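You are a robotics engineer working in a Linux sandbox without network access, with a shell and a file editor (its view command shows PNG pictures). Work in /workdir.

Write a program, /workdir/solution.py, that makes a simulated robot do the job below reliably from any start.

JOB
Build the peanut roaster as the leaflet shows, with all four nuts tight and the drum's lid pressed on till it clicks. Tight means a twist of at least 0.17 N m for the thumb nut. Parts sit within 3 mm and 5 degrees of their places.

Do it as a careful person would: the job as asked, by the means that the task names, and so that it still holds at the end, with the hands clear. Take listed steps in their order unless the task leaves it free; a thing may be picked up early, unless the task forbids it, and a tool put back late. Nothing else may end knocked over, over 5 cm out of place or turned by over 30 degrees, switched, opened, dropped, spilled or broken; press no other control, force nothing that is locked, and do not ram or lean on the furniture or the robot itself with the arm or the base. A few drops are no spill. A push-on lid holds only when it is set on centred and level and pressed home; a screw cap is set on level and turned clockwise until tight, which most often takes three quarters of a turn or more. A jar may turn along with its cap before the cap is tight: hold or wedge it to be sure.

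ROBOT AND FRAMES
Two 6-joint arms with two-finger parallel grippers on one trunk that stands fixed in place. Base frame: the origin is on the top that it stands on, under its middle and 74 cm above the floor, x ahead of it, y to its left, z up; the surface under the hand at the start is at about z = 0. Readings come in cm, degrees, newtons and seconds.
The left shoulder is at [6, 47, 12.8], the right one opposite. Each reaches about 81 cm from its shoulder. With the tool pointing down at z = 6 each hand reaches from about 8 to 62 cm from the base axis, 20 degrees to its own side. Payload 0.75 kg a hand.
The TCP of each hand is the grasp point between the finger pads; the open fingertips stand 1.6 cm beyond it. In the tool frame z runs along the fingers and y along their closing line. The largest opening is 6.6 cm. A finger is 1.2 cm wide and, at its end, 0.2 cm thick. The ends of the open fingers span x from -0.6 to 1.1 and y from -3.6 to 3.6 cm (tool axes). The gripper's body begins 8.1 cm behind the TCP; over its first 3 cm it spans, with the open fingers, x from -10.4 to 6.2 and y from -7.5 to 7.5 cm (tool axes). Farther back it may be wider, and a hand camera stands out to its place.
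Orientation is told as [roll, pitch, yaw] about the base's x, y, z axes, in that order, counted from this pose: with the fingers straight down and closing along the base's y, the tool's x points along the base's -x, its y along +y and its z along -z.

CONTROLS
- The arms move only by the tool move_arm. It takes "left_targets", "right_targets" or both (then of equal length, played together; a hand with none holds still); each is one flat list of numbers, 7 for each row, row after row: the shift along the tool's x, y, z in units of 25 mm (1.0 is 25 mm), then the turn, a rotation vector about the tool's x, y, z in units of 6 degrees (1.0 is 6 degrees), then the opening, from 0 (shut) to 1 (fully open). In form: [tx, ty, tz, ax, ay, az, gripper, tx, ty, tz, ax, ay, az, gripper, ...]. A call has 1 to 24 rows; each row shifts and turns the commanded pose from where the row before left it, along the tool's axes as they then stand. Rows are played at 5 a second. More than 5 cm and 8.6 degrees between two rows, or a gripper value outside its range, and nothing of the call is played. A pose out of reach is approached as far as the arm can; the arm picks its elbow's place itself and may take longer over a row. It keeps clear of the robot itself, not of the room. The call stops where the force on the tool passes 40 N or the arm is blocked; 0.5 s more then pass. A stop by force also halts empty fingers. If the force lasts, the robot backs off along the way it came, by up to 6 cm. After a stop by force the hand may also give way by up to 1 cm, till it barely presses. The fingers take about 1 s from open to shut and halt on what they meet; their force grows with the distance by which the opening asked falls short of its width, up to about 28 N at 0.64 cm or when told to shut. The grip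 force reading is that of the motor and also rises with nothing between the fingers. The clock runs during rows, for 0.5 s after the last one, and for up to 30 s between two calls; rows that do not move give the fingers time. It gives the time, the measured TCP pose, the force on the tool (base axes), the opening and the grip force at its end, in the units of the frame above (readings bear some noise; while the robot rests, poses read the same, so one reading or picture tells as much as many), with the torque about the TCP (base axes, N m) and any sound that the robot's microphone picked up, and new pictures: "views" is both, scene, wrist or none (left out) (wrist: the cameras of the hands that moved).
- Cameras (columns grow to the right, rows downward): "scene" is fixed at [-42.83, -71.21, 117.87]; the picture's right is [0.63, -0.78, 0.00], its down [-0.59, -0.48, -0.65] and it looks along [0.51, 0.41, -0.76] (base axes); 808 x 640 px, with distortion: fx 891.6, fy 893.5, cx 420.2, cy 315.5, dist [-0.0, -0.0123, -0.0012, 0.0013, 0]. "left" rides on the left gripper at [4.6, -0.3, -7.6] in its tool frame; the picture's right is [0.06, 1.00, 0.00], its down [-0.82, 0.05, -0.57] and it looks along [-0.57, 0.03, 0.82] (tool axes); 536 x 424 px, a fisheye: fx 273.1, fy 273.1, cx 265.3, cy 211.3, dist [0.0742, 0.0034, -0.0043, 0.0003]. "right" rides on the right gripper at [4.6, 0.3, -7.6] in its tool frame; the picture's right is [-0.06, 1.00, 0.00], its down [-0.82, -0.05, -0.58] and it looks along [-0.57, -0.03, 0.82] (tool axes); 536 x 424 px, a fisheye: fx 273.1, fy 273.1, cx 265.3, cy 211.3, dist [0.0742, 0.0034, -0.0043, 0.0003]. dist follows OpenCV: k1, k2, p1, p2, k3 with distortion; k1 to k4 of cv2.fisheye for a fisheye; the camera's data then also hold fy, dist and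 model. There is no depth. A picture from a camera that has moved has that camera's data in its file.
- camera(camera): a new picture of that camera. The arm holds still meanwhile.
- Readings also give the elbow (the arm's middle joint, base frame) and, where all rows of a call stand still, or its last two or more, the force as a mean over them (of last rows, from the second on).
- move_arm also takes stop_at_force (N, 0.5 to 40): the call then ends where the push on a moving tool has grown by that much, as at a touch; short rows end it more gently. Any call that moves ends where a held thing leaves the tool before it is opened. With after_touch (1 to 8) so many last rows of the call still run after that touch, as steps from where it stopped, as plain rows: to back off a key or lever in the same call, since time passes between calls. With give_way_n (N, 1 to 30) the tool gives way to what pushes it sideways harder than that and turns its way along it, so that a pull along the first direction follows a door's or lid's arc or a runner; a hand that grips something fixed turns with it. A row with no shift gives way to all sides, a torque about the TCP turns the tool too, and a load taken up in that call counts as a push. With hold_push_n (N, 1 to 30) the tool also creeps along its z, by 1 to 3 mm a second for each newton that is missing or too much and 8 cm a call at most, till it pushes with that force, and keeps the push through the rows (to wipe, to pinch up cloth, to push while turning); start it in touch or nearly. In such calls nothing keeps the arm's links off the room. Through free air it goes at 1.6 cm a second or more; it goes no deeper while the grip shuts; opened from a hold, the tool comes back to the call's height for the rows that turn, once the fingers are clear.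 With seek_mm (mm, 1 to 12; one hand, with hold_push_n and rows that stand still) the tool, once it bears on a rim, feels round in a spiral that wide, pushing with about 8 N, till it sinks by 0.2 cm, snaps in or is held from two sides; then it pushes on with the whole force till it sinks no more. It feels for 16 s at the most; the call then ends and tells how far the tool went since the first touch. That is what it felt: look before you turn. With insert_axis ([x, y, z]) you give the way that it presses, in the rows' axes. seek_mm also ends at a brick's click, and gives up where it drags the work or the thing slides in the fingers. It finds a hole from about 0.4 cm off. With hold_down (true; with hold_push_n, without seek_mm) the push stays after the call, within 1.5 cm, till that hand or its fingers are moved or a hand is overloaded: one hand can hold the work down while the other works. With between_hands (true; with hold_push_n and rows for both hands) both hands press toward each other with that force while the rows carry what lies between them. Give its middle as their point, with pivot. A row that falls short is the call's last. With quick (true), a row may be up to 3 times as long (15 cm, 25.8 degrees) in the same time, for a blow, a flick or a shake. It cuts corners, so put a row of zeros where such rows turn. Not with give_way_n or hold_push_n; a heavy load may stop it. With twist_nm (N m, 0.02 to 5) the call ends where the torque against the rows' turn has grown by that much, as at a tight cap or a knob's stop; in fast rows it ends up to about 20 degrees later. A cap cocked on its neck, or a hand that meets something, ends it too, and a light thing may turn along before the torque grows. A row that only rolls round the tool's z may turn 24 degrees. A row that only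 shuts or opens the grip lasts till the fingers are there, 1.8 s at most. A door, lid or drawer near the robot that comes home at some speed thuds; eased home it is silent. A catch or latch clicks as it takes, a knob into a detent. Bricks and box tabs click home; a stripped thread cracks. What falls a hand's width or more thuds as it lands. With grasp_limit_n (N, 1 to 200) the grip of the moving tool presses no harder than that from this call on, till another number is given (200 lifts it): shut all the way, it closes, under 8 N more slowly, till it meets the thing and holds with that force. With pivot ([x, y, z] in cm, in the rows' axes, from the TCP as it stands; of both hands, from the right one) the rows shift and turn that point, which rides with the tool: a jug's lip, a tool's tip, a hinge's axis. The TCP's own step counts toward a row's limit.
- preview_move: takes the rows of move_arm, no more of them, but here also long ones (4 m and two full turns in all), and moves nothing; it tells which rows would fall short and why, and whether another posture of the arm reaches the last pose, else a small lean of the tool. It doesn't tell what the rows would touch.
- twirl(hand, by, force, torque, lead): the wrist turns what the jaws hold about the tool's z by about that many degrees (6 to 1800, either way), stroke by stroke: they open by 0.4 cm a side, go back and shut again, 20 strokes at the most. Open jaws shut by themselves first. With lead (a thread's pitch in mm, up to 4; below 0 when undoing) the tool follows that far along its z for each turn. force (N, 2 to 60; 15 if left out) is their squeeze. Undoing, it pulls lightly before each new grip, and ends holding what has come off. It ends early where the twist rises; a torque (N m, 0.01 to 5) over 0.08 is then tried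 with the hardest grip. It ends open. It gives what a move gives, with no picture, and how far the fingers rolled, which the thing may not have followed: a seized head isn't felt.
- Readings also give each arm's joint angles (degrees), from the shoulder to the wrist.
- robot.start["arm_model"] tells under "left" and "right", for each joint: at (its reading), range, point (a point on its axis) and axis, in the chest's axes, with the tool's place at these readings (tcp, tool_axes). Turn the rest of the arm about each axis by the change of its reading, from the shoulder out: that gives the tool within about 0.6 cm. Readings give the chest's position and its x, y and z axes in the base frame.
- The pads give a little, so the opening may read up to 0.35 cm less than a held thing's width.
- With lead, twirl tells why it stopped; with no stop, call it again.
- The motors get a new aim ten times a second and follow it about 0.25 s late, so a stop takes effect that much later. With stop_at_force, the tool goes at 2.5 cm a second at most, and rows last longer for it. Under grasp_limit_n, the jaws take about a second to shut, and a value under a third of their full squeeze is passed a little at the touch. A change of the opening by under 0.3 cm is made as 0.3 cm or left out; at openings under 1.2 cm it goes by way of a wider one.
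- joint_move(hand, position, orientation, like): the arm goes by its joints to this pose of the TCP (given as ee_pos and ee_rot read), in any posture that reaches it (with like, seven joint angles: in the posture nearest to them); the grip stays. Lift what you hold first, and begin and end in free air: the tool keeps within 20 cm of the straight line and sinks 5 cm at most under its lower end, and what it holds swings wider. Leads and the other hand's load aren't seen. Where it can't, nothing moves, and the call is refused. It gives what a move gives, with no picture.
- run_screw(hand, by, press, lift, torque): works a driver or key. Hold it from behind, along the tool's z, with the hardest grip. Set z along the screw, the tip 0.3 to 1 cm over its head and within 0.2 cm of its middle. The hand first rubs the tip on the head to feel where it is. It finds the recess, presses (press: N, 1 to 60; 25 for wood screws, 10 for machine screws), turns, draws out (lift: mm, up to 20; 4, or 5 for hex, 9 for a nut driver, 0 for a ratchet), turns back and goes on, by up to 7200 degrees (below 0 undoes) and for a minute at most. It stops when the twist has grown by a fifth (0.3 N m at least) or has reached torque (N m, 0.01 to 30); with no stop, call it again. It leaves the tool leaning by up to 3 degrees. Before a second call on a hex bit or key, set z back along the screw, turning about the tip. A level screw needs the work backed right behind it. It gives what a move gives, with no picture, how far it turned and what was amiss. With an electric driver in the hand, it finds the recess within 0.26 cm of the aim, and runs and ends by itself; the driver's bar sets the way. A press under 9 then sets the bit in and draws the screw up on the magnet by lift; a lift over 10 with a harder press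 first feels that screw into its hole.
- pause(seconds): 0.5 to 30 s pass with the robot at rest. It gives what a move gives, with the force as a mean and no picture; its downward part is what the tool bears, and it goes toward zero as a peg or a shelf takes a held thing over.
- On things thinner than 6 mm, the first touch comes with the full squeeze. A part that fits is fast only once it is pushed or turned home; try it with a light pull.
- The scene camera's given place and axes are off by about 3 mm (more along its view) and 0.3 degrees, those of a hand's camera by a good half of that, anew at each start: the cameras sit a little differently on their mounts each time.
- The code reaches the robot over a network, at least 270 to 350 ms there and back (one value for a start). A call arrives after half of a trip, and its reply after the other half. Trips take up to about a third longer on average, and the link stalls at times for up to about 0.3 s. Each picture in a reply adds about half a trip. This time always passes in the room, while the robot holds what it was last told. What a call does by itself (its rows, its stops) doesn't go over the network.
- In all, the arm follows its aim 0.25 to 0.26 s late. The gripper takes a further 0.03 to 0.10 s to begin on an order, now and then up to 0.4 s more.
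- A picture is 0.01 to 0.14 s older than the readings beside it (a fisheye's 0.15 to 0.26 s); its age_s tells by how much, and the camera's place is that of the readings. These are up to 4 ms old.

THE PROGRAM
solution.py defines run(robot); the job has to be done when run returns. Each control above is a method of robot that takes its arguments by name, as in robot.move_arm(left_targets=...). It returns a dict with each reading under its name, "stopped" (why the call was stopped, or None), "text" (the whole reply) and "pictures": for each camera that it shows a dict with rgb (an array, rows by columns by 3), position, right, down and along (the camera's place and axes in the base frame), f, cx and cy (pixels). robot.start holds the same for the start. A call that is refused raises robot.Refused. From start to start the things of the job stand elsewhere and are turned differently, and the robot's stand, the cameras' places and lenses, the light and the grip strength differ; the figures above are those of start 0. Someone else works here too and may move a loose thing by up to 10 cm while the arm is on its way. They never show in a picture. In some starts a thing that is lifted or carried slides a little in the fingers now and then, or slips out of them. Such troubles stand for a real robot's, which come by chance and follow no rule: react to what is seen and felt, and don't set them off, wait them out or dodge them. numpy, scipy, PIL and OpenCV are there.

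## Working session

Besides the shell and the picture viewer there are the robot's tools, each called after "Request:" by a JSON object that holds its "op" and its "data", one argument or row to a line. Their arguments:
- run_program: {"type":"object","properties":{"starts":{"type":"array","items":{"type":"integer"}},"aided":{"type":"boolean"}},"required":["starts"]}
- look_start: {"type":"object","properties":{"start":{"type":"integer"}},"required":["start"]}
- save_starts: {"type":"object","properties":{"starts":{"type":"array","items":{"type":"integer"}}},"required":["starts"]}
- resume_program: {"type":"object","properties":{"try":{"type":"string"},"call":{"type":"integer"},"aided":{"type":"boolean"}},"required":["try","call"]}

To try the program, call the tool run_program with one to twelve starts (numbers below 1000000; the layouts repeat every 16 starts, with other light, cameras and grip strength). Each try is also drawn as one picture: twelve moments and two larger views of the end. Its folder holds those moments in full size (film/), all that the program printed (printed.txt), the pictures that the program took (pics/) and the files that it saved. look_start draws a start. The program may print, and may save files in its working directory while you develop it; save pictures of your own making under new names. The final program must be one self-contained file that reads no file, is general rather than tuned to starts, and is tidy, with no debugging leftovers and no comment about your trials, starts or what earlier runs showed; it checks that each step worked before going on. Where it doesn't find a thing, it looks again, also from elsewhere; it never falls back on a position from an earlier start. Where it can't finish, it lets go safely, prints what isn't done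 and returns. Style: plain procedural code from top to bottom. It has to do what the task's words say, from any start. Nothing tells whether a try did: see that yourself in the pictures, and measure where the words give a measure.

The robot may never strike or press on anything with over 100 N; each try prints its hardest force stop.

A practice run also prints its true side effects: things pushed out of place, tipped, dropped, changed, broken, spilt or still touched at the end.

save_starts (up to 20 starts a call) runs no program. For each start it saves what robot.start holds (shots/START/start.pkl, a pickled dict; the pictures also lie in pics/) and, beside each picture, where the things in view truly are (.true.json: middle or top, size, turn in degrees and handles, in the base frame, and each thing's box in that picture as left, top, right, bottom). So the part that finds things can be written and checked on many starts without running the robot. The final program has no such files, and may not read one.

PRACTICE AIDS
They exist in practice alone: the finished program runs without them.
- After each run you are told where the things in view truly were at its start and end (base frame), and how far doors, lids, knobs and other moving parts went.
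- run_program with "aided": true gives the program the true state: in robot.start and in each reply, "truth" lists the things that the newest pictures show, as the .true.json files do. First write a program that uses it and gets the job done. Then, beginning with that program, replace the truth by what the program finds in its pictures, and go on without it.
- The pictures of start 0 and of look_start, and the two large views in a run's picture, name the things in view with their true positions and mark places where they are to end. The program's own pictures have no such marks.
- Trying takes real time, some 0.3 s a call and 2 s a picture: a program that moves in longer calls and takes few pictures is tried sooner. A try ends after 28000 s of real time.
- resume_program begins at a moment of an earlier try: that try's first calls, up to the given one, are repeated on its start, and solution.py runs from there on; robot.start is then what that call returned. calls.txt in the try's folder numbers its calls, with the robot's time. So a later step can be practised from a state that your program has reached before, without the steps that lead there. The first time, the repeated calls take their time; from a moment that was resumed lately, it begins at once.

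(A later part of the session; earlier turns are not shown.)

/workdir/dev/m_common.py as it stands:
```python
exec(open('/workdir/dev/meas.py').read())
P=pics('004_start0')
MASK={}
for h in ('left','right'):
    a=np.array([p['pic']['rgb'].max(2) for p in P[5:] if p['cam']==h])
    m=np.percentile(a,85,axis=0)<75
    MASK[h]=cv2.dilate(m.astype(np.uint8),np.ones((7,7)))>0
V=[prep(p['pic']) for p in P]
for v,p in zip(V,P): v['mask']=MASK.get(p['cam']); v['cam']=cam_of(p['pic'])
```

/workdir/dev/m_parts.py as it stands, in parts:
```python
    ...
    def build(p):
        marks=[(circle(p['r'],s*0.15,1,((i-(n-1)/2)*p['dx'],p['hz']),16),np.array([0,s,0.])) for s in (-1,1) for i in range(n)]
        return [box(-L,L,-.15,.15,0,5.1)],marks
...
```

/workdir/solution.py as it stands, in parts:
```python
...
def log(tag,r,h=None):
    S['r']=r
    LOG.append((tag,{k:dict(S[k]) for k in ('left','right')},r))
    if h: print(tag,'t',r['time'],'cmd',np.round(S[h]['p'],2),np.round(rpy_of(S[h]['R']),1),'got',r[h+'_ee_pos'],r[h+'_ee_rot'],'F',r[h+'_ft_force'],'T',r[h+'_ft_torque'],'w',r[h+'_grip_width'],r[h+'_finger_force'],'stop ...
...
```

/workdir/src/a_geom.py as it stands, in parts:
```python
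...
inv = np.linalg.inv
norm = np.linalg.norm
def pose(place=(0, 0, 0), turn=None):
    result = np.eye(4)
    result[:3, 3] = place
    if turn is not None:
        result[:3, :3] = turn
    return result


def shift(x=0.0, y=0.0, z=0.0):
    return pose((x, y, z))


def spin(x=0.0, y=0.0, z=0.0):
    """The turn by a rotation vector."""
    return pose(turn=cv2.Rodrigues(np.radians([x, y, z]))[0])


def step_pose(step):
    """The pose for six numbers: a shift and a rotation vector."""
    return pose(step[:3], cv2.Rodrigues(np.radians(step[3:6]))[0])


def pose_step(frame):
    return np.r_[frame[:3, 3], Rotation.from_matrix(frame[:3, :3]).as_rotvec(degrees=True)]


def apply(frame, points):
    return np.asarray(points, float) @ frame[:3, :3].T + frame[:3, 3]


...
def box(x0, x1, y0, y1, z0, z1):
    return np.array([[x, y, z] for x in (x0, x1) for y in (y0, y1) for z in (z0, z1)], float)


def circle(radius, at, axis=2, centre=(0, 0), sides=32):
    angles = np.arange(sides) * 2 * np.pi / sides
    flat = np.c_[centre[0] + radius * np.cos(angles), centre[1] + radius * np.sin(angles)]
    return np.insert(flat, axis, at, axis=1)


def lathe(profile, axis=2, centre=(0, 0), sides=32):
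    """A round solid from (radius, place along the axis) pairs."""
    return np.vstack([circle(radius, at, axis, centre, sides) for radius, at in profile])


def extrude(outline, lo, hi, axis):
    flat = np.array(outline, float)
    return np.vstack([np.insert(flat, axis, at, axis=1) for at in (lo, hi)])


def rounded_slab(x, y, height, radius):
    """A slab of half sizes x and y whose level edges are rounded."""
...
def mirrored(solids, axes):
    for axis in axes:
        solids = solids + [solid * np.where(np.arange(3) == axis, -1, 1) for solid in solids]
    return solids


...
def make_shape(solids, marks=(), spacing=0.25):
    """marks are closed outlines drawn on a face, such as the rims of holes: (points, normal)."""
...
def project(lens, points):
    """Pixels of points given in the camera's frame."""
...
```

```bash
cd /workdir; ls runs/004_start0/pics | head -12; ls runs/004_start0/pics | wc -l; cat runs/004_start0/pics/001_*.json | head -c 900; du -sh runs/*; df -h /workdir /tmp; nproc; free -g
```

```text
000_left.json
000_left.png
000_right.json
000_right.png
000_scene.json
000_scene.png
003_right.json
003_right.png
006_right.json
006_right.png
008_right.json
008_right.png
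130
1.2M	runs/002_start1
16M	runs/003_start0
70M	runs/004_start0
Filesystem      Size  Used Avail Use% Mounted on
/dev/vda        252G  1.6G   80G   2% /
/dev/vda        252G  1.6G   80G   2% /
2
               total        used        free      shared  buff/cache   available
Mem:               3           0           3           0           0           3
Swap:              0           0           0cat: 'runs/004_start0/pics/001_*.json': No such file or directory
```

```bash
cd /workdir; cat > src/b_models.py <<'EOF'


# ---------------------------------------------------------------- the parts
# Each part's frame has its origin under the middle, x along its length and z up.
# The drum's origin is on its axis, with the crank toward +x and the neck up.

POST_X, POST_Y = 8.8, 5.8


def base_shape():
    x, y = POST_X, POST_Y
    post = [box(x - 0.4, x + 0.88, y - 0.4, y + 0.88, 1, 6.2),
            box(x - 0.88, x - 0.4, y + 0.2, y + 0.88, 1, 6.2),
            box(x + 0.2, x + 0.88, y - 0.88, y - 0.4, 1, 6.2),
            box(x - 0.88, x - 0.4, y - 0.4, y - 0.2, 1, 6.2),
            box(x - 0.88, x - 0.2, y - 0.88, y - 0.4, 1, 6.2),
            lathe([(0.3, 6.2), (0.3, 8.0), (0.2, 8.2)], centre=(x, y), sides=24)]
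    ribs = mirrored([box(-4.47, 4.47, 4.52, 4.82, 1, 1.3)], [1]) + mirrored([box(7.37, 7.67, -2.47, 2.47, 1, 1.3)], [0])
    return make_shape([rounded_slab(10.5, 7.5, 1.0, 0.35)] + mirrored(post, [0, 1]) + ribs)


def pan_shape():
    cuts = [-7.25] + [x + side * 0.48 for x in (-4.8, -1.6, 1.6, 4.8) for side in (-1, 1)] + [7.25]
    wall = [box(-7.25, 7.25, 4.11, 4.4, 0.38, 1.38)]
    wall += [box(a, b, 4.11, 4.4, 1.38, 2) for a, b in zip(cuts[::2], cuts[1::2])]
    end = box(6.96, 7.25, -4.11, 4.11, 0.38, 2)
    return make_shape([box(-7.25, 7.25, -4.4, 4.4, 0, 0.38)] + mirrored(wall, [1]) + mirrored([end], [0]))


def bar_shape():
    return make_shape([box(-5, 5, -0.4, 0.4, 0.42, 2), box(-3.9, 3.9, -0.4, 0.4, 0, 0.42)], spacing=0.2)


def panel_shape(half, holes):
    rims = [(circle(0.28, side * 0.15, 1, (2.0 * i - holes + 1, 2.37), 12), np.array([0.0, side, 0.0]))
            for side in (-1, 1) for i in range(holes)]
    return make_shape([box(-half, half, -0.15, 0.15, 0, 5.1)], rims, 0.2)


def bridge_shape():
    prong = extrude([(1.16, 3.77), (2.07, 3.77), (2.07, 6), (1.16, 6)], -0.68, 0.68, 1)
    rims = [(circle(0.355, z, 2, (x, 0), 16), UP * way) for x in (-POST_Y, POST_Y) for z, way in ((0, -1), (0.75, 1))]
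    solids = [box(-6.8, 6.8, -1, 1, 0, 0.75), box(-2.07, 2.07, -0.68, 0.68, 0.75, 3.77)] + mirrored([prong], [0])
    return make_shape(solids, rims, 0.2)


def bearing_shape():
    def prong(width, lo, hi):
        return extrude([(0.555, 0), (width, 0), (width, 2.8), (0.905, 2.8), (0.555, 1.97)], lo, hi, 1)

    prongs = mirrored([prong(1.1, -0.78, 0.78)] + mirrored([prong(1.6, 0.78, 1.1)], [1]), [0])
    return make_shape([box(-0.555, 0.555, -1.1, 1.1, 0, 0.78)] + prongs, spacing=0.12)


def nut_shape():
    rims = [(circle(0.35, 1.5, sides=20), UP), (circle(0.35, 0, sides=20), -UP)]
    return make_shape([lathe([(1.2, 0.45), (1.2, 1.5)], sides=48), lathe([(0.7, 0), (0.7, 0.45)])], rims, 0.12)


def lid_shape():
    knob = lathe([(0.7, 1.07), (0.7, 2.4), (0.55, 2.6)], sides=24)
    return make_shape([lathe([(2.31, 0), (2.31, 1.07)], sides=64), knob], spacing=0.15)


def drum_shape():
    ends = mirrored([lathe([(4.3, 6.13), (4.3, 6.47)], 0, sides=48), lathe([(0.91, 6.47), (0.91, 7.38)], 0, sides=24)], [0])
    handle = lathe([(0.83, 11.6), (0.83, 16.2), (0.58, 16.63), (0.23, 16.8)], 0, (0, -5.41), 24)
    solids = [lathe([(4.21, -6.13), (4.21, 6.13)], 0, sides=48), lathe([(0.4, -10.6), (0.4, 11.05)], 0, sides=24),
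              lathe([(2.03, 3), (2.03, 5.9)], sides=48), box(11.05, 11.6, -0.77, 0.77, -6.3, 0.67), handle]
    return make_shape(solids + ends, [(circle(1.81, 5.9, sides=48), UP)])


SHAPES = {"base": base_shape(), "pan": pan_shape(), "bar": bar_shape(), "long": panel_shape(8.35, 7),
          "short": panel_shape(5.35, 4), "bridge": bridge_shape(), "bearing": bearing_shape(),
          "nut": nut_shape(), "lid": lid_shape(), "drum": drum_shape()}
EOF
cat dev/m_base.py
```

```text
exec(open('/workdir/dev/m_common.py').read())
def build(p):
    X,Y,h,H,w,s,d=p['X'],p['Y'],p['h'],p['H'],p['w'],p['s'],p['d']
    post=[box(X-w,X+w,Y+s,Y+w,h,H),box(X+s,X+w,Y-w,Y+w,h,H),box(X-w,X-s,Y-w,Y-s,h,H),box(X-w+d,X+w,Y-w+d,Y+w,h,H),
          lathe([(p['r'],H),(p['r'],8.2-p['c']),(p['r2'],8.2)],2,(X,Y),24)]
    ribs=mirrored([box(-p['a'],p['a'],p['ry'],p['ry']+p['rw'],h,h+p['rh'])],[1])+mirrored([box(p['rx'],p['rx']+p['rw'],-p['b'],p['b'],h,h+p['rh'])],[0])
    e=p['e'];return [rounded_slab(10.5,7.5,h,e)]+mirrored(post,[0,1])+ribs,[]
par=dict(X=8.8,Y=5.8,h=1.0,H=6.2,w=0.88,s=0.2,d=0.47,r=0.3,r2=0.19,c=0.2,a=4.5,b=2.5,ry=4.5,rx=7.35,rw=0.3,rh=0.3,e=0.3)
W=shift(31.5,-2,0)@spin(z=-90)
I=list(range(5,18))+[21]
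sh=make_shape(*build(par))
Ts=[coarse(V[i],sh,inv(V[i]['cam'])@W,rots=(-3,-1.5,0,1.5,3),scales=(0.95,1,1.05)) for i in I]
vs=[V[i] for i in I]
par,Ts,sh=bundle(build,par,[],vs,Ts,sigs=(6,5,4,3,3,2))
par,Ts,sh=bundle(build,par,[k for k in par if k not in ('rw','rh')],vs,Ts,sigs=(3,2,2,1.5,1.5,1,1),spacing=0.15)
for i,T in zip(I,Ts):
    C=W@inv(T);h=P[i]['cam'];tool=tool_of(P[i]['read'],h)
    D=C@inv(V[i]['cam'])
    print(i,'tcp err',np.round((D@tool)[:3,3]-tool[:3,3],2),'rot err',np.round(pose_step(D)[3:],2),P[i]['read'][h+'_joint angles'])
D=dict(zip(I,Ts));sheet([draw(V[i],[(sh,D[i],(255,0,0))],4,c) for i,c in ((7,(120,20,340,200)),(15,(180,100,400,280)),(21,(300,10,520,230)),(10,(20,20,240,220)))],'viz/a.png',2)
```

```bash
cd /workdir; python3 - <<'EOF'
s=open('src/b_models.py').read()
a=s.index("    post = [box(x - 0.4");b=s.index("            lathe([(0.3, 6.2)")
s=s[:a]+"""    post = [box(x - 0.88, x + 0.88, y + 0.2, y + 0.88, 1, 6.2), box(x + 0.2, x + 0.88, y - 0.88, y + 0.88, 1, 6.2),
            box(x - 0.88, x - 0.2, y - 0.88, y - 0.2, 1, 6.2), box(x - 0.4, x + 0.88, y - 0.4, y + 0.88, 1, 6.2),
"""+s[b:]
open('src/b_models.py','w').write(s)
EOF
cat > src/c_kin.py <<'EOF'


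# ---------------------------------------------------------------- the arms
# Joint angles are: waist, shoulder, elbow, forearm roll, wrist pitch, wrist roll, with the signs of the right arm.

HANDS = ("left", "right")
SHOULDERS = {"left": np.array([6.0, 47.0, 12.8]), "right": np.array([6.0, -47.0, 12.8])}
UPPER_ARM, FOREARM, HAND, ELBOW_SET = 30.585, 30.0, 19.97, 11.23
JOINT_LOW = np.array([-170.0, -70.0, 26.0, -170.0, 12.0, -170.0])
JOINT_HIGH = np.array([170.0, 67.0, 160.0, 170.0, 122.0, 170.0])
DOWN = np.diag([-1.0, 1.0, -1.0])


def joint_frames(hand, q):
    """The frame after each joint, and last that of the tool."""
    frames = [pose(SHOULDERS[hand]) @ spin(z=q[0])]
    for link in (spin(y=q[1] + ELBOW_SET), shift(z=UPPER_ARM) @ spin(y=q[2] - ELBOW_SET), spin(z=q[3]),
                 shift(z=FOREARM) @ spin(y=q[4]), spin(z=q[5]), shift(z=HAND)):
        frames.append(frames[-1] @ link)
    return frames


def tool_at(hand, q):
    return joint_frames(hand, q)[-1]


def joints_for(hand, tools):
    """The joint angles for one tool pose or many; the elbow reads straight where a pose is out of reach."""
    wrist = tools[..., :3, 3] - HAND * tools[..., :3, 2] - SHOULDERS[hand]
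    x, y, z = wrist[..., 0], wrist[..., 1], wrist[..., 2]
    waist = np.arctan2(y, x)
    bend = np.arccos(np.clip((x * x + y * y + z * z - UPPER_ARM ** 2 - FOREARM ** 2) / (2 * UPPER_ARM * FOREARM), -1, 1))
    lean = np.arctan2(np.hypot(x, y), z) - np.arctan2(FOREARM * np.sin(bend), UPPER_ARM + FOREARM * np.cos(bend))
    forearm = Rotation.from_euler("ZY", np.stack([waist, lean + bend], axis=-1)).as_matrix()
    rest = np.swapaxes(forearm, -1, -2) @ tools[..., :3, :3]
    angles = [waist, lean, bend, np.arctan2(rest[..., 1, 2], rest[..., 0, 2]),
              np.arccos(np.clip(rest[..., 2, 2], -1, 1)), np.arctan2(rest[..., 2, 1], -rest[..., 2, 0])]
    return np.degrees(np.stack(angles, axis=-1)) + [0, -ELBOW_SET, ELBOW_SET, 0, 0, 0]


def within_reach(q):
    return np.all((q > JOINT_LOW) & (q < JOINT_HIGH), axis=-1)


def read_tool(reply, hand):
    return pose(reply[hand + "_ee_pos"], Rotation.from_euler("xyz", reply[hand + "_ee_rot"], degrees=True).as_matrix() @ DOWN)


def camera_pose(picture):
    u, _, vt = np.linalg.svd(np.c_[picture["right"], picture["down"], picture["along"]])
    return pose(picture["position"], u @ vt)
EOF
cat > dev/xlib.py <<'EOF'


# ---- experiment helpers
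import pickle, time
X = {"log": []}
def x_begin(robot):
    X["robot"] = robot; X["t0"] = time.time(); X["read"] = robot.start
    X["log"].append(("start", None, robot.start))
    print("real start", time.strftime("%H:%M:%S"))
    for h in HANDS:
        X[h] = read_tool(robot.start, h); X["g" + h] = 1.0
        X["mount" + h] = inv(X[h]) @ camera_pose(robot.start["pictures"][h])
def x_log(tag, r):
    if "time" in r: X["read"] = r
    X["log"].append((tag, {h: X[h].copy() for h in HANDS}, r))
    return r
def x_set(h, T):
    r = X["robot"].joint_move(hand=h, position=[float(v) for v in T[:3, 3]], orientation=[float(v) for v in Rotation.from_matrix(T[:3, :3] @ DOWN).as_euler("xyz", degrees=True)],
        like=[float(v) for v in np.insert(joints_for(h, T) * ([1] * 6 if h == "right" else [-1, 1, 1, -1, 1, -1]), 2, 0)])
    X[h] = T
    return x_log("set " + h, r)
def x_rows(h, poses, tag="", g=None, **kw):
    if g is not None: X["g" + h] = g
    rows = []
    for T in poses:
        rows.append([*(pose_step(inv(X[h]) @ T) / [2.5, 2.5, 2.5, 6, 6, 6]), X["g" + h]]); X[h] = T
    views = kw.pop("views", "none")
    while rows:
        part, rows = rows[:24], rows[24:]
        r = X["robot"].move_arm(**{h + "_targets": [float(v) for row in part for v in row]}, views="none" if rows else views, **kw)
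        if r["stopped"]: print("STOP", r["stopped"]); break
    return x_log(tag + " " + h, r)
def x_path(h, q0, q1, cm=4.5, deg=8.3):
    n = 1
    while True:
        P = [tool_at(h, q0 + (q1 - q0) * i / n) for i in range(n + 1)]
        S = np.array([pose_step(inv(a) @ b) for a, b in zip(P, P[1:])])
        if norm(S[:, :3], axis=1).max() < cm and norm(S[:, 3:], axis=1).max() < deg: return P[1:]
        n += 1
def x_line(h, T, cm=3.0, deg=7):
    A = X[h]; d = pose_step(inv(A) @ T); n = int(max(1, np.ceil(norm(d[:3]) / cm), np.ceil(norm(d[3:]) / deg)))
    return [A @ step_pose(d * i / n) for i in range(1, n + 1)]
def x_goq(h, q, tag="", still=1, **kw):
    P = x_path(h, joints_for(h, X[h]), np.array(q, float))
    return x_rows(h, P + P[-1:] * still, tag, **kw)
def x_snap(c, tag=""):
    return x_log("pic " + c + " " + tag, X["robot"].camera(camera=c))
def x_end():
    pickle.dump(X["log"], open("log.pkl", "wb")); print("real", time.time() - X["t0"], "robot", X["read"]["time"], time.strftime("%H:%M:%S"))
def down(x, y, z, yaw=0.0, tilt=0.0):
    return shift(x, y, z) @ spin(z=yaw) @ spin(y=-tilt) @ pose(turn=DOWN)
EOF
cat > dev/e3.py <<'EOF'
def run(robot):
    x_begin(robot)
    try:
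        rng = np.random.default_rng(int(abs(robot.start["right_ee_pos"][1]) * 100))
        base = [t for t in robot.start["truth"] if t["name"] == "roaster base"][0]["centre"] if isinstance(robot.start["truth"], list) else None
        print(base)
        B = np.array(base if base is not None else [32, 0, 4.0])
        park = {"left": down(26, 47, 26), "right": down(26, -47, 26)}
        for h in HANDS: x_set(h, park[h])
        for h in HANDS:
            s = 1 if h == "left" else -1
            q = joints_for(h, down(B[0] - 3, B[1] + s * 8, 15, -s * 45))
            x_goq(h, q, "arrive"); x_snap(h, "arrive")
            # staircases
            step = np.array([0.05, 0.05, 0.05, 0.1, 0.1, 0.1])
            n = 0
            if h == "right":
                for way, count in ((1, 14), (-1, 22)):
                    for i in range(count):
                        q = q + way * step; x_rows(h, [tool_at(h, q)], "stair"); n += 1
                        if n % 6 == 0: x_snap(h, "stair")
            for i in range(14):
                q = q + rng.choice([-1, 1], 6) * rng.uniform(0.3, 1.5, 6); x_rows(h, [tool_at(h, q)], "jump")
                if i % 2 == 0: x_snap(h, "jump")
            done = 0
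            for tries in range(200000):
                T = down(rng.uniform(14, 48), s * rng.uniform(-6, 50), rng.uniform(16, 28), rng.uniform(-180, 180), rng.uniform(-15, 45)) @ spin(x=rng.uniform(-20, 20))
                q1 = joints_for(h, T)
                if not within_reach(q1): continue
                c = apply(inv(T @ X["mount" + h]), B); px = project(robot.start["pictures"][h], c)
                if not (110 < px[0] < 426 and 70 < px[1] < 200) or norm(c) > 42: continue
                q0 = joints_for(h, X[h])
                if abs(q1[5] - q0[5]) > 130: continue
                corners = box(-10.4, 6.2, -7.5, 7.5, -12, -8.1)
                pts = np.vstack([apply(P, np.vstack([corners, [[0, 0, 1.6]]])) for P in x_path(h, q0, q1)])
                tips = np.array([P[:3, 3] for P in x_path(h, q0, q1)])
                if pts[:, 2].min() < 13 or pts[:, 0].max() > 58 or tips[:, 0].max() > 50 or pts[:, 1].max() > 62 or norm(pts[:, :2], axis=1).min() < 9: continue
                if (tips[:, 2][tips[:, 1] > 12] < 17).any(): continue
                x_goq(h, q1, "view"); x_snap(h, "view"); done += 1
                if done == 18: break
            q = joints_for(h, X[h]); T = X[h].copy()
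            x_goq(h, joints_for(h, down(26, s * 35, 26)), "away"); x_goq(h, joints_for(h, park[h]), "park")
    finally:
        x_end()
EOF
cat > dev/build.sh <<'EOF'
#!/bin/sh
cd /workdir; cat "$@" > solution.py; python3 -c "import ast;ast.parse(open('solution.py').read())" && wc -l solution.py
EOF
chmod +x dev/build.sh; dev/build.sh src/a_geom.py src/c_kin.py dev/xlib.py dev/e3.py
python3 - <<'EOF'
import pickle
L=pickle.load(open('/workdir/runs/004_start0/log.pkl','rb'))
t=L[0][2]['truth'];print(type(t),str(t)[:300])
exec(open('/workdir/solution.py').read())
r=L[20][2] if 'time' in L[20][2] else L[21][2]
for h in HANDS:
    print(joints_for(h,read_tool(r,h)).round(2),r[h+'_joint angles'], pose_step(inv(read_tool(r,h))@tool_at(h,joints_for(h,read_tool(r,h)))).round(4))
EOF
```

```text
330 solution.py
<class 'list'> [{'name': 'roaster base', 'centre': [31.5, -2.0, 4.1], 'size': [21.0, 15.0, 8.2], 'yaw': -90.0, 'tilt': 0, 'foot_top_z': [0.0, 8.2]}, {'name': 'ash pan', 'centre': [32.7, 45.4, 1.7], 'size': [14.5, 8.8, 2.0], 'yaw': 82.0, 'tilt': 5, 'foot_top_z': [0.0, 3.4]}, {'name': 'grate bar', 'centre': [35.3, -
[-2.200e-01 -3.890e+00  9.930e+01  2.000e-01  8.529e+01  6.000e-02] [0.2, -3.8, 0.0, 99.2, -0.2, 85.4, -0.1] [ 0. -0. -0. -0.  0.  0.]
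[62.38 23.63 72.48 -0.44 85.18 17.31] [62.4, 23.7, 0.0, 72.5, -0.4, 85.2, 17.3] [ 0. -0. -0.  0.  0.  0.]
```

Request:
{"op": "run_program", "data": {
  "starts": [0,2,4,5],
  "aided": true
}}

```text
start 0: the program ran to its end; ended at 210 s after 166 calls; force stops 0; side effects: none; picture: runs/005_start0/film.png
truly, at the start (base frame, cm): roaster base middle [31.5, -2.0, 4.1], turned -90.0 degrees; ash pan middle [32.7, 45.4, 1.7], turned 82.0 degrees; grate bar middle [35.3, -18.5, 1.0], turned -14.0 degrees; grate bar middle [26.4, -44.2, 2.0], turned 29.0 degrees; grate bar middle [23.8, -18.3, 1.0], turned -152.0 degrees; grate bar middle [20.4, -35.0, 1.0], turned -90.0 degrees; long side panel middle [42.0, -22.4, 3.6], turned 0.0 degrees; short end panel middle [43.0, -30.0, 3.6], turned 0.0 degrees; red bridge middle [28.5, -55.0, 3.0], turned 62.0 degrees; brass bearing middle [30.6, 13.9, 2.4], turned -4.0 degrees; long side panel middle [42.0, -26.2, 3.6], turned 0.0 degrees; short end panel middle [43.0, -33.8, 3.6], turned 0.0 degrees; red bridge middle [43.2, -40.5, 4.0], turned 106.0 degrees; brass bearing middle [35.2, 17.0, 2.4], turned -90.0 degrees; roasting drum middle [46.5, 26.9, 7.6], turned -90.0 degrees; thumb nut middle [25.9, 16.9, 1.8], turned 33.0 degrees
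truly, at the end (base frame, cm): roaster base middle [31.5, -2.0, 4.1], turned -90.0 degrees; ash pan middle [32.7, 45.4, 1.7], turned 82.0 degrees; grate bar middle [35.3, -18.5, 1.0], turned -14.0 degrees; grate bar middle [26.4, -44.2, 2.0], turned 29.0 degrees; grate bar middle [23.8, -18.3, 1.0], turned -152.0 degrees; grate bar middle [20.4, -35.0, 1.0], turned -90.0 degrees; long side panel middle [42.0, -22.4, 3.6], turned 0.0 degrees; short end panel middle [43.0, -30.0, 3.6], turned 0.0 degrees; red bridge middle [28.5, -55.0, 3.0], turned 62.0 degrees; brass bearing middle [30.6, 13.9, 2.4], turned -4.0 degrees; long side panel middle [42.0, -26.2, 3.6], turned 0.0 degrees; short end panel middle [43.0, -33.8, 3.6], turned 0.0 degrees; red bridge middle [43.2, -40.5, 4.0], turned 106.0 degrees; brass bearing middle [35.2, 17.0, 2.4], turned -90.0 degrees; roasting drum middle [46.5, 26.9, 7.6], turned -90.0 degrees; thumb nut middle [25.9, 16.9, 1.8], turned 33.0 degrees
real start 12:34:43
[31.5, -2.0, 4.1]
STOP stopped in row 7 (left hand): the arm was blocked (upper arm on something outside); the commanded pose is now the measured one
real 208.6343240737915 robot 210.2 12:38:12

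start 2: the program ran to its end; ended at 184 s after 130 calls; force stops 0; side effects: none; picture: runs/005_start2/film.png
truly, at the start (base frame, cm): roaster base middle [30.8, 3.0, 4.1], turned -89.0 degrees; ash pan middle [35.6, 36.9, 2.0], turned 96.0 degrees; grate bar middle [44.2, -39.0, 2.0], turned 166.0 degrees; grate bar middle [33.4, -37.5, 2.0], turned 97.0 degrees; grate bar middle [22.2, -11.1, 1.0], turned -164.0 degrees; grate bar middle [16.8, -23.9, 1.0], turned -47.0 degrees; long side panel middle [42.0, -17.3, 3.6], turned 0.0 degrees; short end panel middle [43.0, -25.0, 3.6], turned 0.0 degrees; red bridge middle [26.3, -30.5, 4.0], turned -17.0 degrees; brass bearing middle [42.8, 11.3, 1.4], turned 33.0 degrees; long side panel middle [42.0, -21.2, 3.6], turned 0.0 degrees; short end panel middle [43.0, -28.8, 3.6], turned 0.0 degrees; red bridge middle [51.6, -47.2, 0.9], turned 88.0 degrees; brass bearing middle [35.2, 22.0, 2.4], turned -90.0 degrees; roasting drum middle [46.5, 31.9, 7.6], turned -90.0 degrees; thumb nut middle [32.1, 17.9, 1.8], turned 63.0 degrees
truly, at the end (base frame, cm): roaster base middle [30.8, 3.0, 4.1], turned -89.0 degrees; ash pan middle [35.6, 36.9, 2.0], turned 96.0 degrees; grate bar middle [44.2, -39.0, 2.0], turned 166.0 degrees; grate bar middle [33.4, -37.5, 2.0], turned 97.0 degrees; grate bar middle [22.2, -11.1, 1.0], turned -164.0 degrees; grate bar middle [16.8, -23.9, 1.0], turned -47.0 degrees; long side panel middle [42.0, -17.3, 3.6], turned 0.0 degrees; short end panel middle [43.0, -25.0, 3.6], turned 0.0 degrees; red bridge middle [26.3, -30.5, 4.0], turned -17.0 degrees; brass bearing middle [42.8, 11.3, 1.4], turned 33.0 degrees; long side panel middle [42.0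, -21.2, 3.6], turned 0.0 degrees; short end panel middle [43.0, -28.8, 3.6], turned 0.0 degrees; red bridge middle [51.6, -47.2, 0.9], turned 88.0 degrees; brass bearing middle [35.2, 22.0, 2.4], turned -90.0 degrees; roasting drum middle [46.5, 31.9, 7.6], turned -90.0 degrees; thumb nut middle [32.1, 17.9, 1.8], turned 63.0 degrees
real start 12:34:45
[30.8, 3.0, 4.1]
real 483.87055015563965 robot 183.7 12:42:49

start 4: the program ran to its end; ended at 224 s after 166 calls; force stops 0; side effects: none; picture: runs/005_start4/film.png
truly, at the start (base frame, cm): roaster base middle [32.2, 0.3, 4.1], turned -87.0 degrees; ash pan middle [35.2, 38.8, 2.0], turned -90.0 degrees; grate bar middle [26.5, -40.2, 2.0], turned 35.0 degrees; grate bar middle [19.0, -23.6, 1.6], turned -137.0 degrees; grate bar middle [47.9, -47.2, 1.0], turned 164.0 degrees; grate bar middle [18.2, -13.5, 1.0], turned 6.0 degrees; long side panel middle [42.0, -17.4, 3.6], turned 0.0 degrees; short end panel middle [43.0, -25.0, 3.6], turned 0.0 degrees; red bridge middle [39.7, -33.7, 4.0], turned -85.0 degrees; brass bearing middle [18.9, 37.4, 1.4], turned 88.0 degrees; long side panel middle [42.0, -21.2, 3.6], turned 0.0 degrees; short end panel middle [43.0, -28.8, 3.6], turned 0.0 degrees; red bridge middle [48.5, -38.1, 4.0], turned -94.0 degrees; brass bearing middle [35.2, 22.0, 2.4], turned -90.0 degrees; roasting drum middle [46.5, 31.9, 7.6], turned -90.0 degrees; thumb nut middle [34.1, 50.5, 0.8], turned -9.0 degrees
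truly, at the end (base frame, cm): roaster base middle [32.2, 0.3, 4.1], turned -87.0 degrees; ash pan middle [35.2, 38.8, 2.0], turned -90.0 degrees; grate bar middle [26.5, -40.2, 2.0], turned 35.0 degrees; grate bar middle [19.0, -23.6, 1.6], turned -137.0 degrees; grate bar middle [47.9, -47.2, 1.0], turned 164.0 degrees; grate bar middle [18.2, -13.5, 1.0], turned 6.0 degrees; long side panel middle [42.0, -17.4, 3.6], turned 0.0 degrees; short end panel middle [43.0, -25.0, 3.6], turned 0.0 degrees; red bridge middle [39.7, -33.7, 4.0], turned -85.0 degrees; brass bearing middle [18.9, 37.4, 1.4], turned 88.0 degrees; long side panel middle [42.0, -21.2, 3.6], turned 0.0 degrees; short end panel middle [43.0, -28.8, 3.6], turned 0.0 degrees; red bridge middle [48.5, -38.1, 4.0], turned -94.0 degrees; brass bearing middle [35.2, 22.0, 2.4], turned -90.0 degrees; roasting drum middle [46.5, 31.9, 7.6], turned -90.0 degrees; thumb nut middle [34.1, 50.5, 0.8], turned -9.0 degrees
real start 12:34:45
[32.2, 0.3, 4.1]
real 217.76763486862183 robot 224.0 12:38:23

start 5: the program ran to its end; ended at 216 s after 166 calls; force stops 0; side effects: none; picture: runs/005_start5/film.png
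truly, at the start (base frame, cm): roaster base middle [31.5, 4.3, 4.1], turned -88.0 degrees; ash pan middle [35.2, 40.0, 2.0], turned -92.0 degrees; grate bar middle [21.7, -36.1, 2.1], turned -113.0 degrees; grate bar middle [16.3, -25.0, 1.0], turned 94.0 degrees; grate bar middle [26.4, -12.3, 1.0], turned 144.0 degrees; grate bar middle [49.4, -44.9, 1.0], turned 17.0 degrees; long side panel middle [41.0, -17.9, 3.6], turned 2.0 degrees; short end panel middle [42.2, -25.4, 3.6], turned 2.0 degrees; red bridge middle [42.0, -34.7, 4.0], turned -88.0 degrees; brass bearing middle [23.8, 52.3, 1.4], turned 72.0 degrees; long side panel middle [41.1, -21.7, 3.6], turned 2.0 degrees; short end panel middle [42.3, -29.2, 3.6], turned 2.0 degrees; red bridge middle [32.4, -38.2, 4.0], turned -177.0 degrees; brass bearing middle [34.6, 23.2, 2.4], turned -92.0 degrees; roasting drum middle [46.2, 32.7, 7.6], turned -92.0 degrees; thumb nut middle [29.0, 27.1, 1.8], turned -158.0 degrees
truly, at the end (base frame, cm): roaster base middle [31.5, 4.3, 4.1], turned -88.0 degrees; ash pan middle [35.2, 40.0, 2.0], turned -92.0 degrees; grate bar middle [21.7, -36.1, 2.1], turned -113.0 degrees; grate bar middle [16.3, -25.0, 1.0], turned 94.0 degrees; grate bar middle [26.4, -12.3, 1.0], turned 144.0 degrees; grate bar middle [49.4, -44.9, 1.0], turned 17.0 degrees; long side panel middle [41.0, -17.9, 3.6], turned 2.0 degrees; short end panel middle [42.2, -25.4, 3.6], turned 2.0 degrees; red bridge middle [42.0, -34.7, 4.0], turned -88.0 degrees; brass bearing middle [23.8, 52.3, 1.4], turned 72.0 degrees; long side panel middle [41.1, -21.7, 3.6], turned 2.0 degrees; short end panel middle [42.3, -29.2, 3.6], turned 2.0 degrees; red bridge middle [32.4, -38.2, 4.0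], turned -177.0 degrees; brass bearing middle [34.6, 23.2, 2.4], turned -92.0 degrees; roasting drum middle [46.2, 32.7, 7.6], turned -92.0 degrees; thumb nut middle [29.0, 27.1, 1.8], turned -158.0 degrees
real start 12:34:43
[31.5, 4.3, 4.1]
real 214.02962851524353 robot 215.4 12:38:17
```

```bash
cd /workdir
cat > dev/k2.py <<'EOF'
import sys,pickle
exec(open('/workdir/src/a_geom.py').read());exec(open('/workdir/src/c_kin.py').read())
np.set_printoptions(suppress=True,linewidth=200,precision=2)
def precise(r,h):
    T=read_tool(r,h);q0=joints_for(h,T);s=[1]*6 if h=='right' else [-1,1,1,-1,1,-1]
    qr=np.delete(r[h+'_joint angles'],2)*s
    def res(q):
        F=joint_frames(h,q);d=pose_step(inv(T)@F[-1])
        return np.r_[d[:3]/0.01,d[3:]/0.1,(F[2][:3,3]-r[h+'_elbow'])/0.03,(q-qr)/0.12]
    return least_squares(res,q0).x
if __name__=='__main__':
  L=pickle.load(open(f'runs/005_start{sys.argv[1]}/log.pkl','rb'))
  q0=None
  for tag,cmd,r in L[1:]:
    if tag.startswith('pic'): continue
    h=tag.split()[-1]
    c=joints_for(h,cmd[h]);q=precise(r,h)
    if tag.startswith('arrive'): q0=q;c0=c;cp=c
    if tag.startswith('stair'): print(tag,c-c0,q-q0,'err',q-c,r[h+'_ft_force'])
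    elif tag.startswith('jump'): print(tag,'dir',np.sign(c-cp).astype(int),'err',q-c)
    else: print(tag,c.round(0),'err',q-c,r['stopped'] or '')
    cp=c
EOF
python3 dev/k2.py 0
```

```text
set left [  0. -30. 112.   0.  98.   0.] err [-0.22  0.79 -0.05  0.17 -0.22  0.04] 
set right [  0. -30. 112.   0.  98.   0.] err [ 0.35  0.72 -0.08 -0.    0.37  0.19] 
arrive left [-61.  22.  74.  -0.  84. -16.] err [-0.03  0.85 -0.31  0.07  0.97  0.2 ] 
jump left dir [-1  1 -1 -1 -1  1] err [ 0.2   0.74  0.16  0.11  0.72 -0.14]
jump left dir [ 1  1  1 -1 -1  1] err [-0.08  0.58 -0.39  0.22  0.54  0.04]
jump left dir [ 1  1 -1 -1 -1  1] err [-0.13  0.54  0.21  0.37  0.66 -0.46]
jump left dir [-1 -1 -1  1  1 -1] err [ 0.1   1.01  0.56 -0.31  0.11  0.39]
jump left dir [-1  1 -1 -1 -1 -1] err [0.04 0.34 0.74 0.46 0.42 0.05]
jump left dir [ 1 -1  1  1  1  1] err [-0.16  0.73 -0.04 -0.14 -0.02 -0.16]
jump left dir [ 1  1 -1 -1  1  1] err [-0.    0.21  0.77  0.27 -0.06 -0.03]
jump left dir [ 1  1 -1  1 -1 -1] err [-0.05  0.37  0.78 -0.23  0.26  0.23]
jump left dir [ 1 -1 -1  1  1 -1] err [-0.21  0.93  0.72 -0.11 -0.07  0.24]
jump left dir [-1 -1  1  1  1  1] err [ 0.15  1.75  0.28 -0.34 -0.49 -0.03]
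jump left dir [ 1 -1 -1  1 -1  1] err [ 0.04  2.22  0.3  -0.38  0.39 -0.04]
jump left dir [-1 -1 -1 -1 -1 -1] err [ 0.02  2.    0.42  0.17  0.48 -0.07]
jump left dir [ 1  1 -1 -1 -1 -1] err [-0.12  1.09  0.67  0.16  0.35  0.2 ]
jump left dir [-1 -1  1 -1  1 -1] err [0.06 1.43 0.21 0.21 0.25 0.25]
view left [-60. -25. 124.   1.  37.  13.] err [-0.1   2.38 -1.11  0.08  1.72 -0.96] stopped in row 7 (left hand): the arm was blocked (upper arm on something outside); the commanded pose is now the measured one
view left [ -74.   24.   65.    4.   97. -104.] err [ 0.42  3.14 -2.79 -0.84  2.2   0.13] 
view left [-70.  22.  66.  -6.  95.  25.] err [ 0.21  4.24 -2.8  -0.63  2.33 -0.8 ] 
view left [-40. -27. 136. -23.  36.  21.] err [-1.63  2.14 -1.    2.99  1.08 -4.05] 
view left [-29. -17. 117. -40.  59.  63.] err [-1.21  1.47 -0.48  1.95 -0.14 -2.81] 
view left [-73.   6.  94.  13.  82. -66.] err [ 0.57  1.97 -1.03 -1.1   1.18  0.76] 
view left [-73.  -3.  91.   5.  60. -39.] err [ 0.31  3.61 -2.01 -0.4   2.63 -0.27] 
view left [-65. -17. 126.  18.  29. -39.] err [-0.13  2.56 -1.76 -1.78  2.65  0.8 ] 
view left [ -75.   21.   76.    7.   66. -132.] err [ 0.46  2.38 -1.47 -0.56  1.41  0.14] 
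view left [ -68.   21.   64.    4.   92. -107.] err [ 0.55  3.22 -2.74 -0.67  2.12  0.18] 
view left [-67.  21.  70.  -2.  80. -27.] err [ 0.16  3.37 -2.63 -0.3   2.15 -0.57] 
view left [-42.  13.  67. -28. 103.  68.] err [-0.42  3.81 -1.36  0.35  0.85 -2.11] 
view left [-67.  38.  37.  -5. 109.  12.] err [ 0.23  3.55 -3.47 -0.65  2.4  -0.39] 
view left [-64. -22. 112.   1.  69.   9.] err [-0.    3.43 -1.88 -0.43  1.61 -0.42] 
view left [-49. -14. 107. -19.  59.  28.] err [-0.47  2.36 -1.03  1.06  1.47 -1.77] 
view left [-60.  14.  73. -10.  85. -80.] err [ 0.19  2.58 -1.67 -0.47  1.61 -0.48] 
view left [-57.  33.  44. -10. 110. -90.] err [ 0.2   3.11 -2.94 -0.44  2.16 -0.81] 
view left [-48.  -3.  88. -10.  79.   2.] err [-0.48  3.79 -2.53  0.39  2.41 -1.66] 
away left [-31. -23. 107.  -0.  96. -31.] err [-1.6   2.7  -2.12  0.27  2.   -1.84] 
park left [  0. -30. 112.   0.  98.   0.] err [-3.    1.73 -1.35  1.18  1.63 -3.46] 
arrive right [59. 15. 84. -0. 80. 14.] err [ 0.23  0.14  1.12  0.39  0.3  -0.16] 
stair right [0.05 0.05 0.05 0.1  0.1  0.1 ] [-0.01  0.   -0.01 -0.   -0.01 -0.  ] err [ 0.17  0.09  1.06  0.29  0.2  -0.27] [-2.9, -3.7, 0.4]
stair right [0.1 0.1 0.1 0.2 0.2 0.2] [ 0.02  0.02 -0.01 -0.03 -0.28  0.06] err [ 0.15  0.05  1.    0.16 -0.17 -0.31] [-1.5, -1.8, -0.5]
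stair right [0.15 0.15 0.15 0.3  0.3  0.3 ] [ 0.01  0.32 -0.24  0.19 -0.09  0.29] err [ 0.09  0.31  0.73  0.29 -0.09 -0.18] [-2.3, -4.4, -1.4]
stair right [0.2 0.2 0.2 0.4 0.4 0.4] [ 0.01  0.32 -0.24  0.19 -0.09  0.29] err [ 0.04  0.26  0.68  0.19 -0.19 -0.28] [-2.6, -3.9, -0.9]
stair right [0.25 0.25 0.25 0.5  0.5  0.5 ] [-0.01  0.75 -0.62  0.52  0.55  0.2 ] err [-0.04  0.64  0.24  0.41  0.35 -0.46] [-2.0, -4.9, -1.0]
stair right [0.3 0.3 0.3 0.6 0.6 0.6] [-0.    0.76 -0.63  0.53  0.55  0.21] err [-0.07  0.59  0.19  0.32  0.25 -0.55] [-0.9, -0.6, 1.1]
stair right [0.35 0.35 0.35 0.7  0.7  0.7 ] [-0.01  0.74 -0.64  0.73  0.55  0.58] err [-0.13  0.52  0.13  0.42  0.16 -0.28] [-1.1, -1.6, 0.0]
stair right [0.4 0.4 0.4 0.8 0.8 0.8] [ 0.03  0.74 -0.64  0.73  0.55  0.71] err [-0.14  0.47  0.08  0.32  0.05 -0.25] [1.1, 0.6, 1.2]
stair right [0.45 0.45 0.45 0.9  0.9  0.9 ] [ 0.15  1.06 -0.67  0.72  1.04  0.82] err [-0.07  0.75  0.    0.21  0.44 -0.24] [-1.4, -3.1, 0.4]
stair right [0.5 0.5 0.5 1.  1.  1. ] [ 0.21  1.04 -0.63  0.69  0.99  0.9 ] err [-0.06  0.67 -0.01  0.08  0.29 -0.26] [-1.6, -2.5, 0.9]
stair right [0.55 0.55 0.55 1.1  1.1  1.1 ] [ 0.29  1.04 -0.65  0.79  0.97  0.98] err [-0.03  0.63 -0.09  0.08  0.18 -0.29] [0.7, 1.4, 0.8]
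stair right [0.6 0.6 0.6 1.2 1.2 1.2] [ 0.31  1.04 -0.65  0.9   0.97  0.98] err [-0.06  0.57 -0.13  0.09  0.07 -0.38] [0.3, 0.9, 1.7]
stair right [0.65 0.65 0.65 1.3  1.3  1.3 ] [ 0.46  1.16 -0.68  0.91  1.27  1.61] err [ 0.04  0.65 -0.22 -0.    0.27  0.15] [-1.2, -1.8, -0.1]
stair right [0.7 0.7 0.7 1.4 1.4 1.4] [ 0.46  1.23 -0.58  1.28  1.3   1.58] err [-0.01  0.67 -0.17  0.27  0.21  0.01] [-0.5, -1.1, -0.2]
stair right [0.65 0.65 0.65 1.3  1.3  1.3 ] [ 0.47  1.22 -0.56  1.27  1.48  1.54] err [ 0.05  0.71 -0.09  0.37  0.48  0.08] [-1.0, -2.3, -0.5]
stair right [0.6 0.6 0.6 1.2 1.2 1.2] [ 0.48  1.24 -0.58  1.07  1.53  1.51] err [ 0.11  0.77 -0.07  0.26  0.64  0.14] [-1.3, -3.0, -0.2]
stair right [0.55 0.55 0.55 1.1  1.1  1.1 ] [ 0.48  1.24 -0.58  1.07  1.53  1.51] err [ 0.16  0.82 -0.02  0.36  0.74  0.24] [-1.4, -2.7, 0.3]
stair right [0.5 0.5 0.5 1.  1.  1. ] [ 0.32  1.28 -0.6   1.14  1.06  0.92] err [ 0.05  0.91  0.02  0.53  0.36 -0.24] [0.4, 0.4, 0.2]
stair right [0.45 0.45 0.45 0.9  0.9  0.9 ] [ 0.27  1.27 -0.59  1.11  1.07  0.8 ] err [ 0.05  0.96  0.07  0.6   0.47 -0.27] [0.0, -1.3, -0.9]
stair right [0.4 0.4 0.4 0.8 0.8 0.8] [ 0.26  1.28 -0.62  0.75  1.06  0.82] err [ 0.09  1.01  0.09  0.35  0.56 -0.14] [1.4, 1.4, 0.4]
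stair right [0.35 0.35 0.35 0.7  0.7  0.7 ] [ 0.24  1.28 -0.62  0.72  0.85  0.81] err [ 0.12  1.07  0.14  0.41  0.45 -0.05] [1.1, 0.2, 0.5]
stair right [0.3 0.3 0.3 0.6 0.6 0.6] [ 0.13  1.27 -0.62  0.7   0.88  0.7 ] err [ 0.05  1.1   0.2   0.5   0.58 -0.06] [-0.9, -1.7, -1.3]
stair right [0.25 0.25 0.25 0.5  0.5  0.5 ] [ 0.13  1.28 -0.63  0.6   0.37  0.72] err [0.11 1.16 0.24 0.49 0.17 0.05] [1.5, 1.9, 0.8]
stair right [0.2 0.2 0.2 0.4 0.4 0.4] [ 0.11  1.27 -0.62  0.58  0.38  0.7 ] err [0.13 1.21 0.3  0.57 0.28 0.14] [0.7, 0.2, -1.0]
stair right [0.15 0.15 0.15 0.3  0.3  0.3 ] [-0.01  1.24 -0.7   0.6   0.37  0.59] err [0.07 1.22 0.27 0.7  0.37 0.13] [-1.7, -2.3, -1.4]
stair right [0.1 0.1 0.1 0.2 0.2 0.2] [-0.04  1.22 -0.65  0.05  0.36  0.27] err [ 0.09  1.25  0.36  0.24  0.47 -0.1 ] [-1.0, -2.0, -0.2]
stair right [0.05 0.05 0.05 0.1  0.1  0.1 ] [-0.04  1.22 -0.87  0.08  0.36  0.16] err [ 0.13  1.3   0.19  0.37  0.56 -0.1 ] [-0.6, -2.8, -0.7]
stair right [ 0.  0.  0. -0.  0.  0.] [-0.09  1.26 -0.96  0.05  0.2   0.1 ] err [ 0.14  1.4   0.15  0.45  0.51 -0.06] [0.9, 0.7, -0.4]
stair right [-0.05 -0.05 -0.05 -0.1  -0.1  -0.1 ] [-0.15  1.26 -0.94 -0.02 -0.04  0.03] err [ 0.13  1.45  0.22  0.47  0.36 -0.03] [1.6, 1.2, -0.7]
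stair right [-0.1 -0.1 -0.1 -0.2 -0.2 -0.2] [-0.34  1.26 -0.96 -0.08 -0.11 -0.12] err [-0.01  1.49  0.26  0.51  0.39 -0.08] [-0.4, -0.2, -0.2]
stair right [-0.15 -0.15 -0.15 -0.3  -0.3  -0.3 ] [-0.37  1.26 -0.95 -0.1  -0.24 -0.17] err [ 0.01  1.55  0.31  0.59  0.36 -0.04] [0.5, 1.2, -0.6]
stair right [-0.2 -0.2 -0.2 -0.4 -0.4 -0.4] [-0.39  1.25 -1.34 -0.18 -0.15 -0.38] err [ 0.04  1.58 -0.03  0.61  0.56 -0.14] [-0.3, -0.1, -0.7]
stair right [-0.25 -0.25 -0.25 -0.5  -0.5  -0.5 ] [-0.44  1.26 -1.34 -0.22 -0.31 -0.6 ] err [ 0.04  1.64  0.03  0.67  0.49 -0.26] [1.1, -0.1, -0.2]
stair right [-0.3 -0.3 -0.3 -0.6 -0.6 -0.6] [-0.49  1.26 -1.34 -0.23 -0.31 -0.63] err [ 0.04  1.69  0.07  0.76  0.59 -0.19] [-1.1, -0.3, -1.0]
stair right [-0.35 -0.35 -0.35 -0.7  -0.7  -0.7 ] [-0.55  1.3  -1.36 -0.87 -0.38 -0.7 ] err [ 0.03  1.79  0.1   0.22  0.62 -0.16] [1.1, 1.7, -1.3]
stair right [-0.4 -0.4 -0.4 -0.8 -0.8 -0.8] [-0.55  1.3  -1.36 -0.87 -0.38 -0.7 ] err [ 0.08  1.84  0.15  0.32  0.72 -0.06] [1.0, 0.8, -0.6]
jump right dir [ 1 -1  1  1 -1 -1] err [-0.15  1.95 -0.17  0.07  0.33 -0.18]
jump right dir [ 1 -1 -1  1 -1  1] err [-0.02  1.86  0.77  0.05  0.26 -0.39]
jump right dir [ 1 -1  1  1 -1 -1] err [ 0.02  1.94 -0.01 -0.04  0.34 -0.05]
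jump right dir [-1  1  1 -1  1  1] err [ 0.    0.76 -0.02  0.63 -0.14 -0.4 ]
jump right dir [ 1  1 -1 -1 -1 -1] err [-0.09  0.5   0.59  0.33  0.28  0.12]
jump right dir [-1  1  1 -1  1  1] err [-0.06  0.52 -0.32  0.46  0.01 -0.84]
jump right dir [-1  1  1  1  1 -1] err [ 0.04  0.5  -0.23 -0.01 -0.05 -0.04]
jump right dir [ 1 -1  1 -1  1  1] err [-0.4   1.1  -0.41  0.48  0.13 -0.75]
jump right dir [1 1 1 1 1 1] err [-0.22  0.61 -0.25 -0.09  0.04 -0.64]
jump right dir [ 1 -1  1 -1 -1 -1] err [-0.29  1.13 -0.5   0.49  0.58 -0.31]
jump right dir [-1  1 -1  1  1  1] err [-0.01  0.54  0.37 -0.03  0.05 -0.49]
jump right dir [ 1  1 -1  1  1  1] err [-0.03  0.56  0.36 -0.04  0.05 -0.33]
jump right dir [-1 -1 -1  1  1  1] err [ 0.25  1.64  0.33 -0.08  0.1  -0.26]
jump right dir [-1  1  1 -1  1 -1] err [ 0.01  0.36  0.09  0.47 -0.22 -0.04]
view right [36. -4. 90. 10. 91. 27.] err [-0.13  1.89 -0.53 -0.03  0.17 -0.14] 
view right [ 53.  27.  67.  21.  82. -19.] err [0.19 0.61 0.41 0.1  0.66 0.54] 
view right [ 73.  19.  69. -13. 104.  53.] err [-0.    1.86  0.03  0.53 -0.29 -0.5 ] 
view right [ 56.  19.  61.   6. 107.  91.] err [-0.06  1.95  0.05  0.09  0.3  -0.42] 
view right [ 72.  29.  53.   2.  96. 142.] err [-0.03  0.27  0.45  0.44  0.66 -0.42] 
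view right [ 68.  -2.  86.  -4. 100.  67.] err [-0.12  1.83 -0.46  0.61  0.03 -0.15] 
view right [ 46.   2.  88.  -1.  81. -15.] err [0.09 0.35 0.16 0.01 0.25 0.16] 
view right [ 47.  14.  62.  -2.  94. -93.] err [-0.05  0.66  0.38  0.14  0.09  0.08] 
view right [ 66.  -0.  84. -14.  83. -76.] err [-0.21  1.63 -0.06  0.51  0.52 -0.76] 
view right [ 63.   4.  91. -11.  80.  37.] err [ 0.13  0.45 -0.18  0.15  0.22 -0.58] 
view right [ 69.  22.  68. -11.  89. -13.] err [-0.23  0.86 -0.02  0.31  0.46 -0.21] 
view right [ 74.  16.  80. -23.  68.  91.] err [-0.17  1.98  0.02  0.76  0.27 -0.38] 
view right [ 81.  32.  46. -16. 100. 168.] err [-0.18  0.47  0.7   0.06 -0.25 -0.32] 
view right [69. 36. 42. -8. 98. 68.] err [ 0.01  0.54  0.87  0.15 -0.01  0.06] 
view right [64.  9. 73. 14. 84. 33.] err [-0.02  2.03 -0.19  0.23  0.37 -0.11] 
view right [45. 13. 75. 20. 92. 39.] err [-0.03  0.72 -0.3   0.08 -0.06 -0.33] 
view right [ 77.  26.  57. -25.  91.  97.] err [-0.23  0.5   0.77  0.77 -0.51 -0.43] 
view right [ 73. -34. 129. -20.  60.  15.] err [-0.59  1.17 -0.15  0.38 -0.04 -0.52] 
away right [ 31. -23. 107.   0.  96.  31.] err [ 0.21  0.32  0.6   0.   -0.11 -0.22] 
park right [  0. -30. 112.   0.  98.   0.] err [ 0.59  1.17 -0.37  0.09  0.07  0.5 ] 
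```

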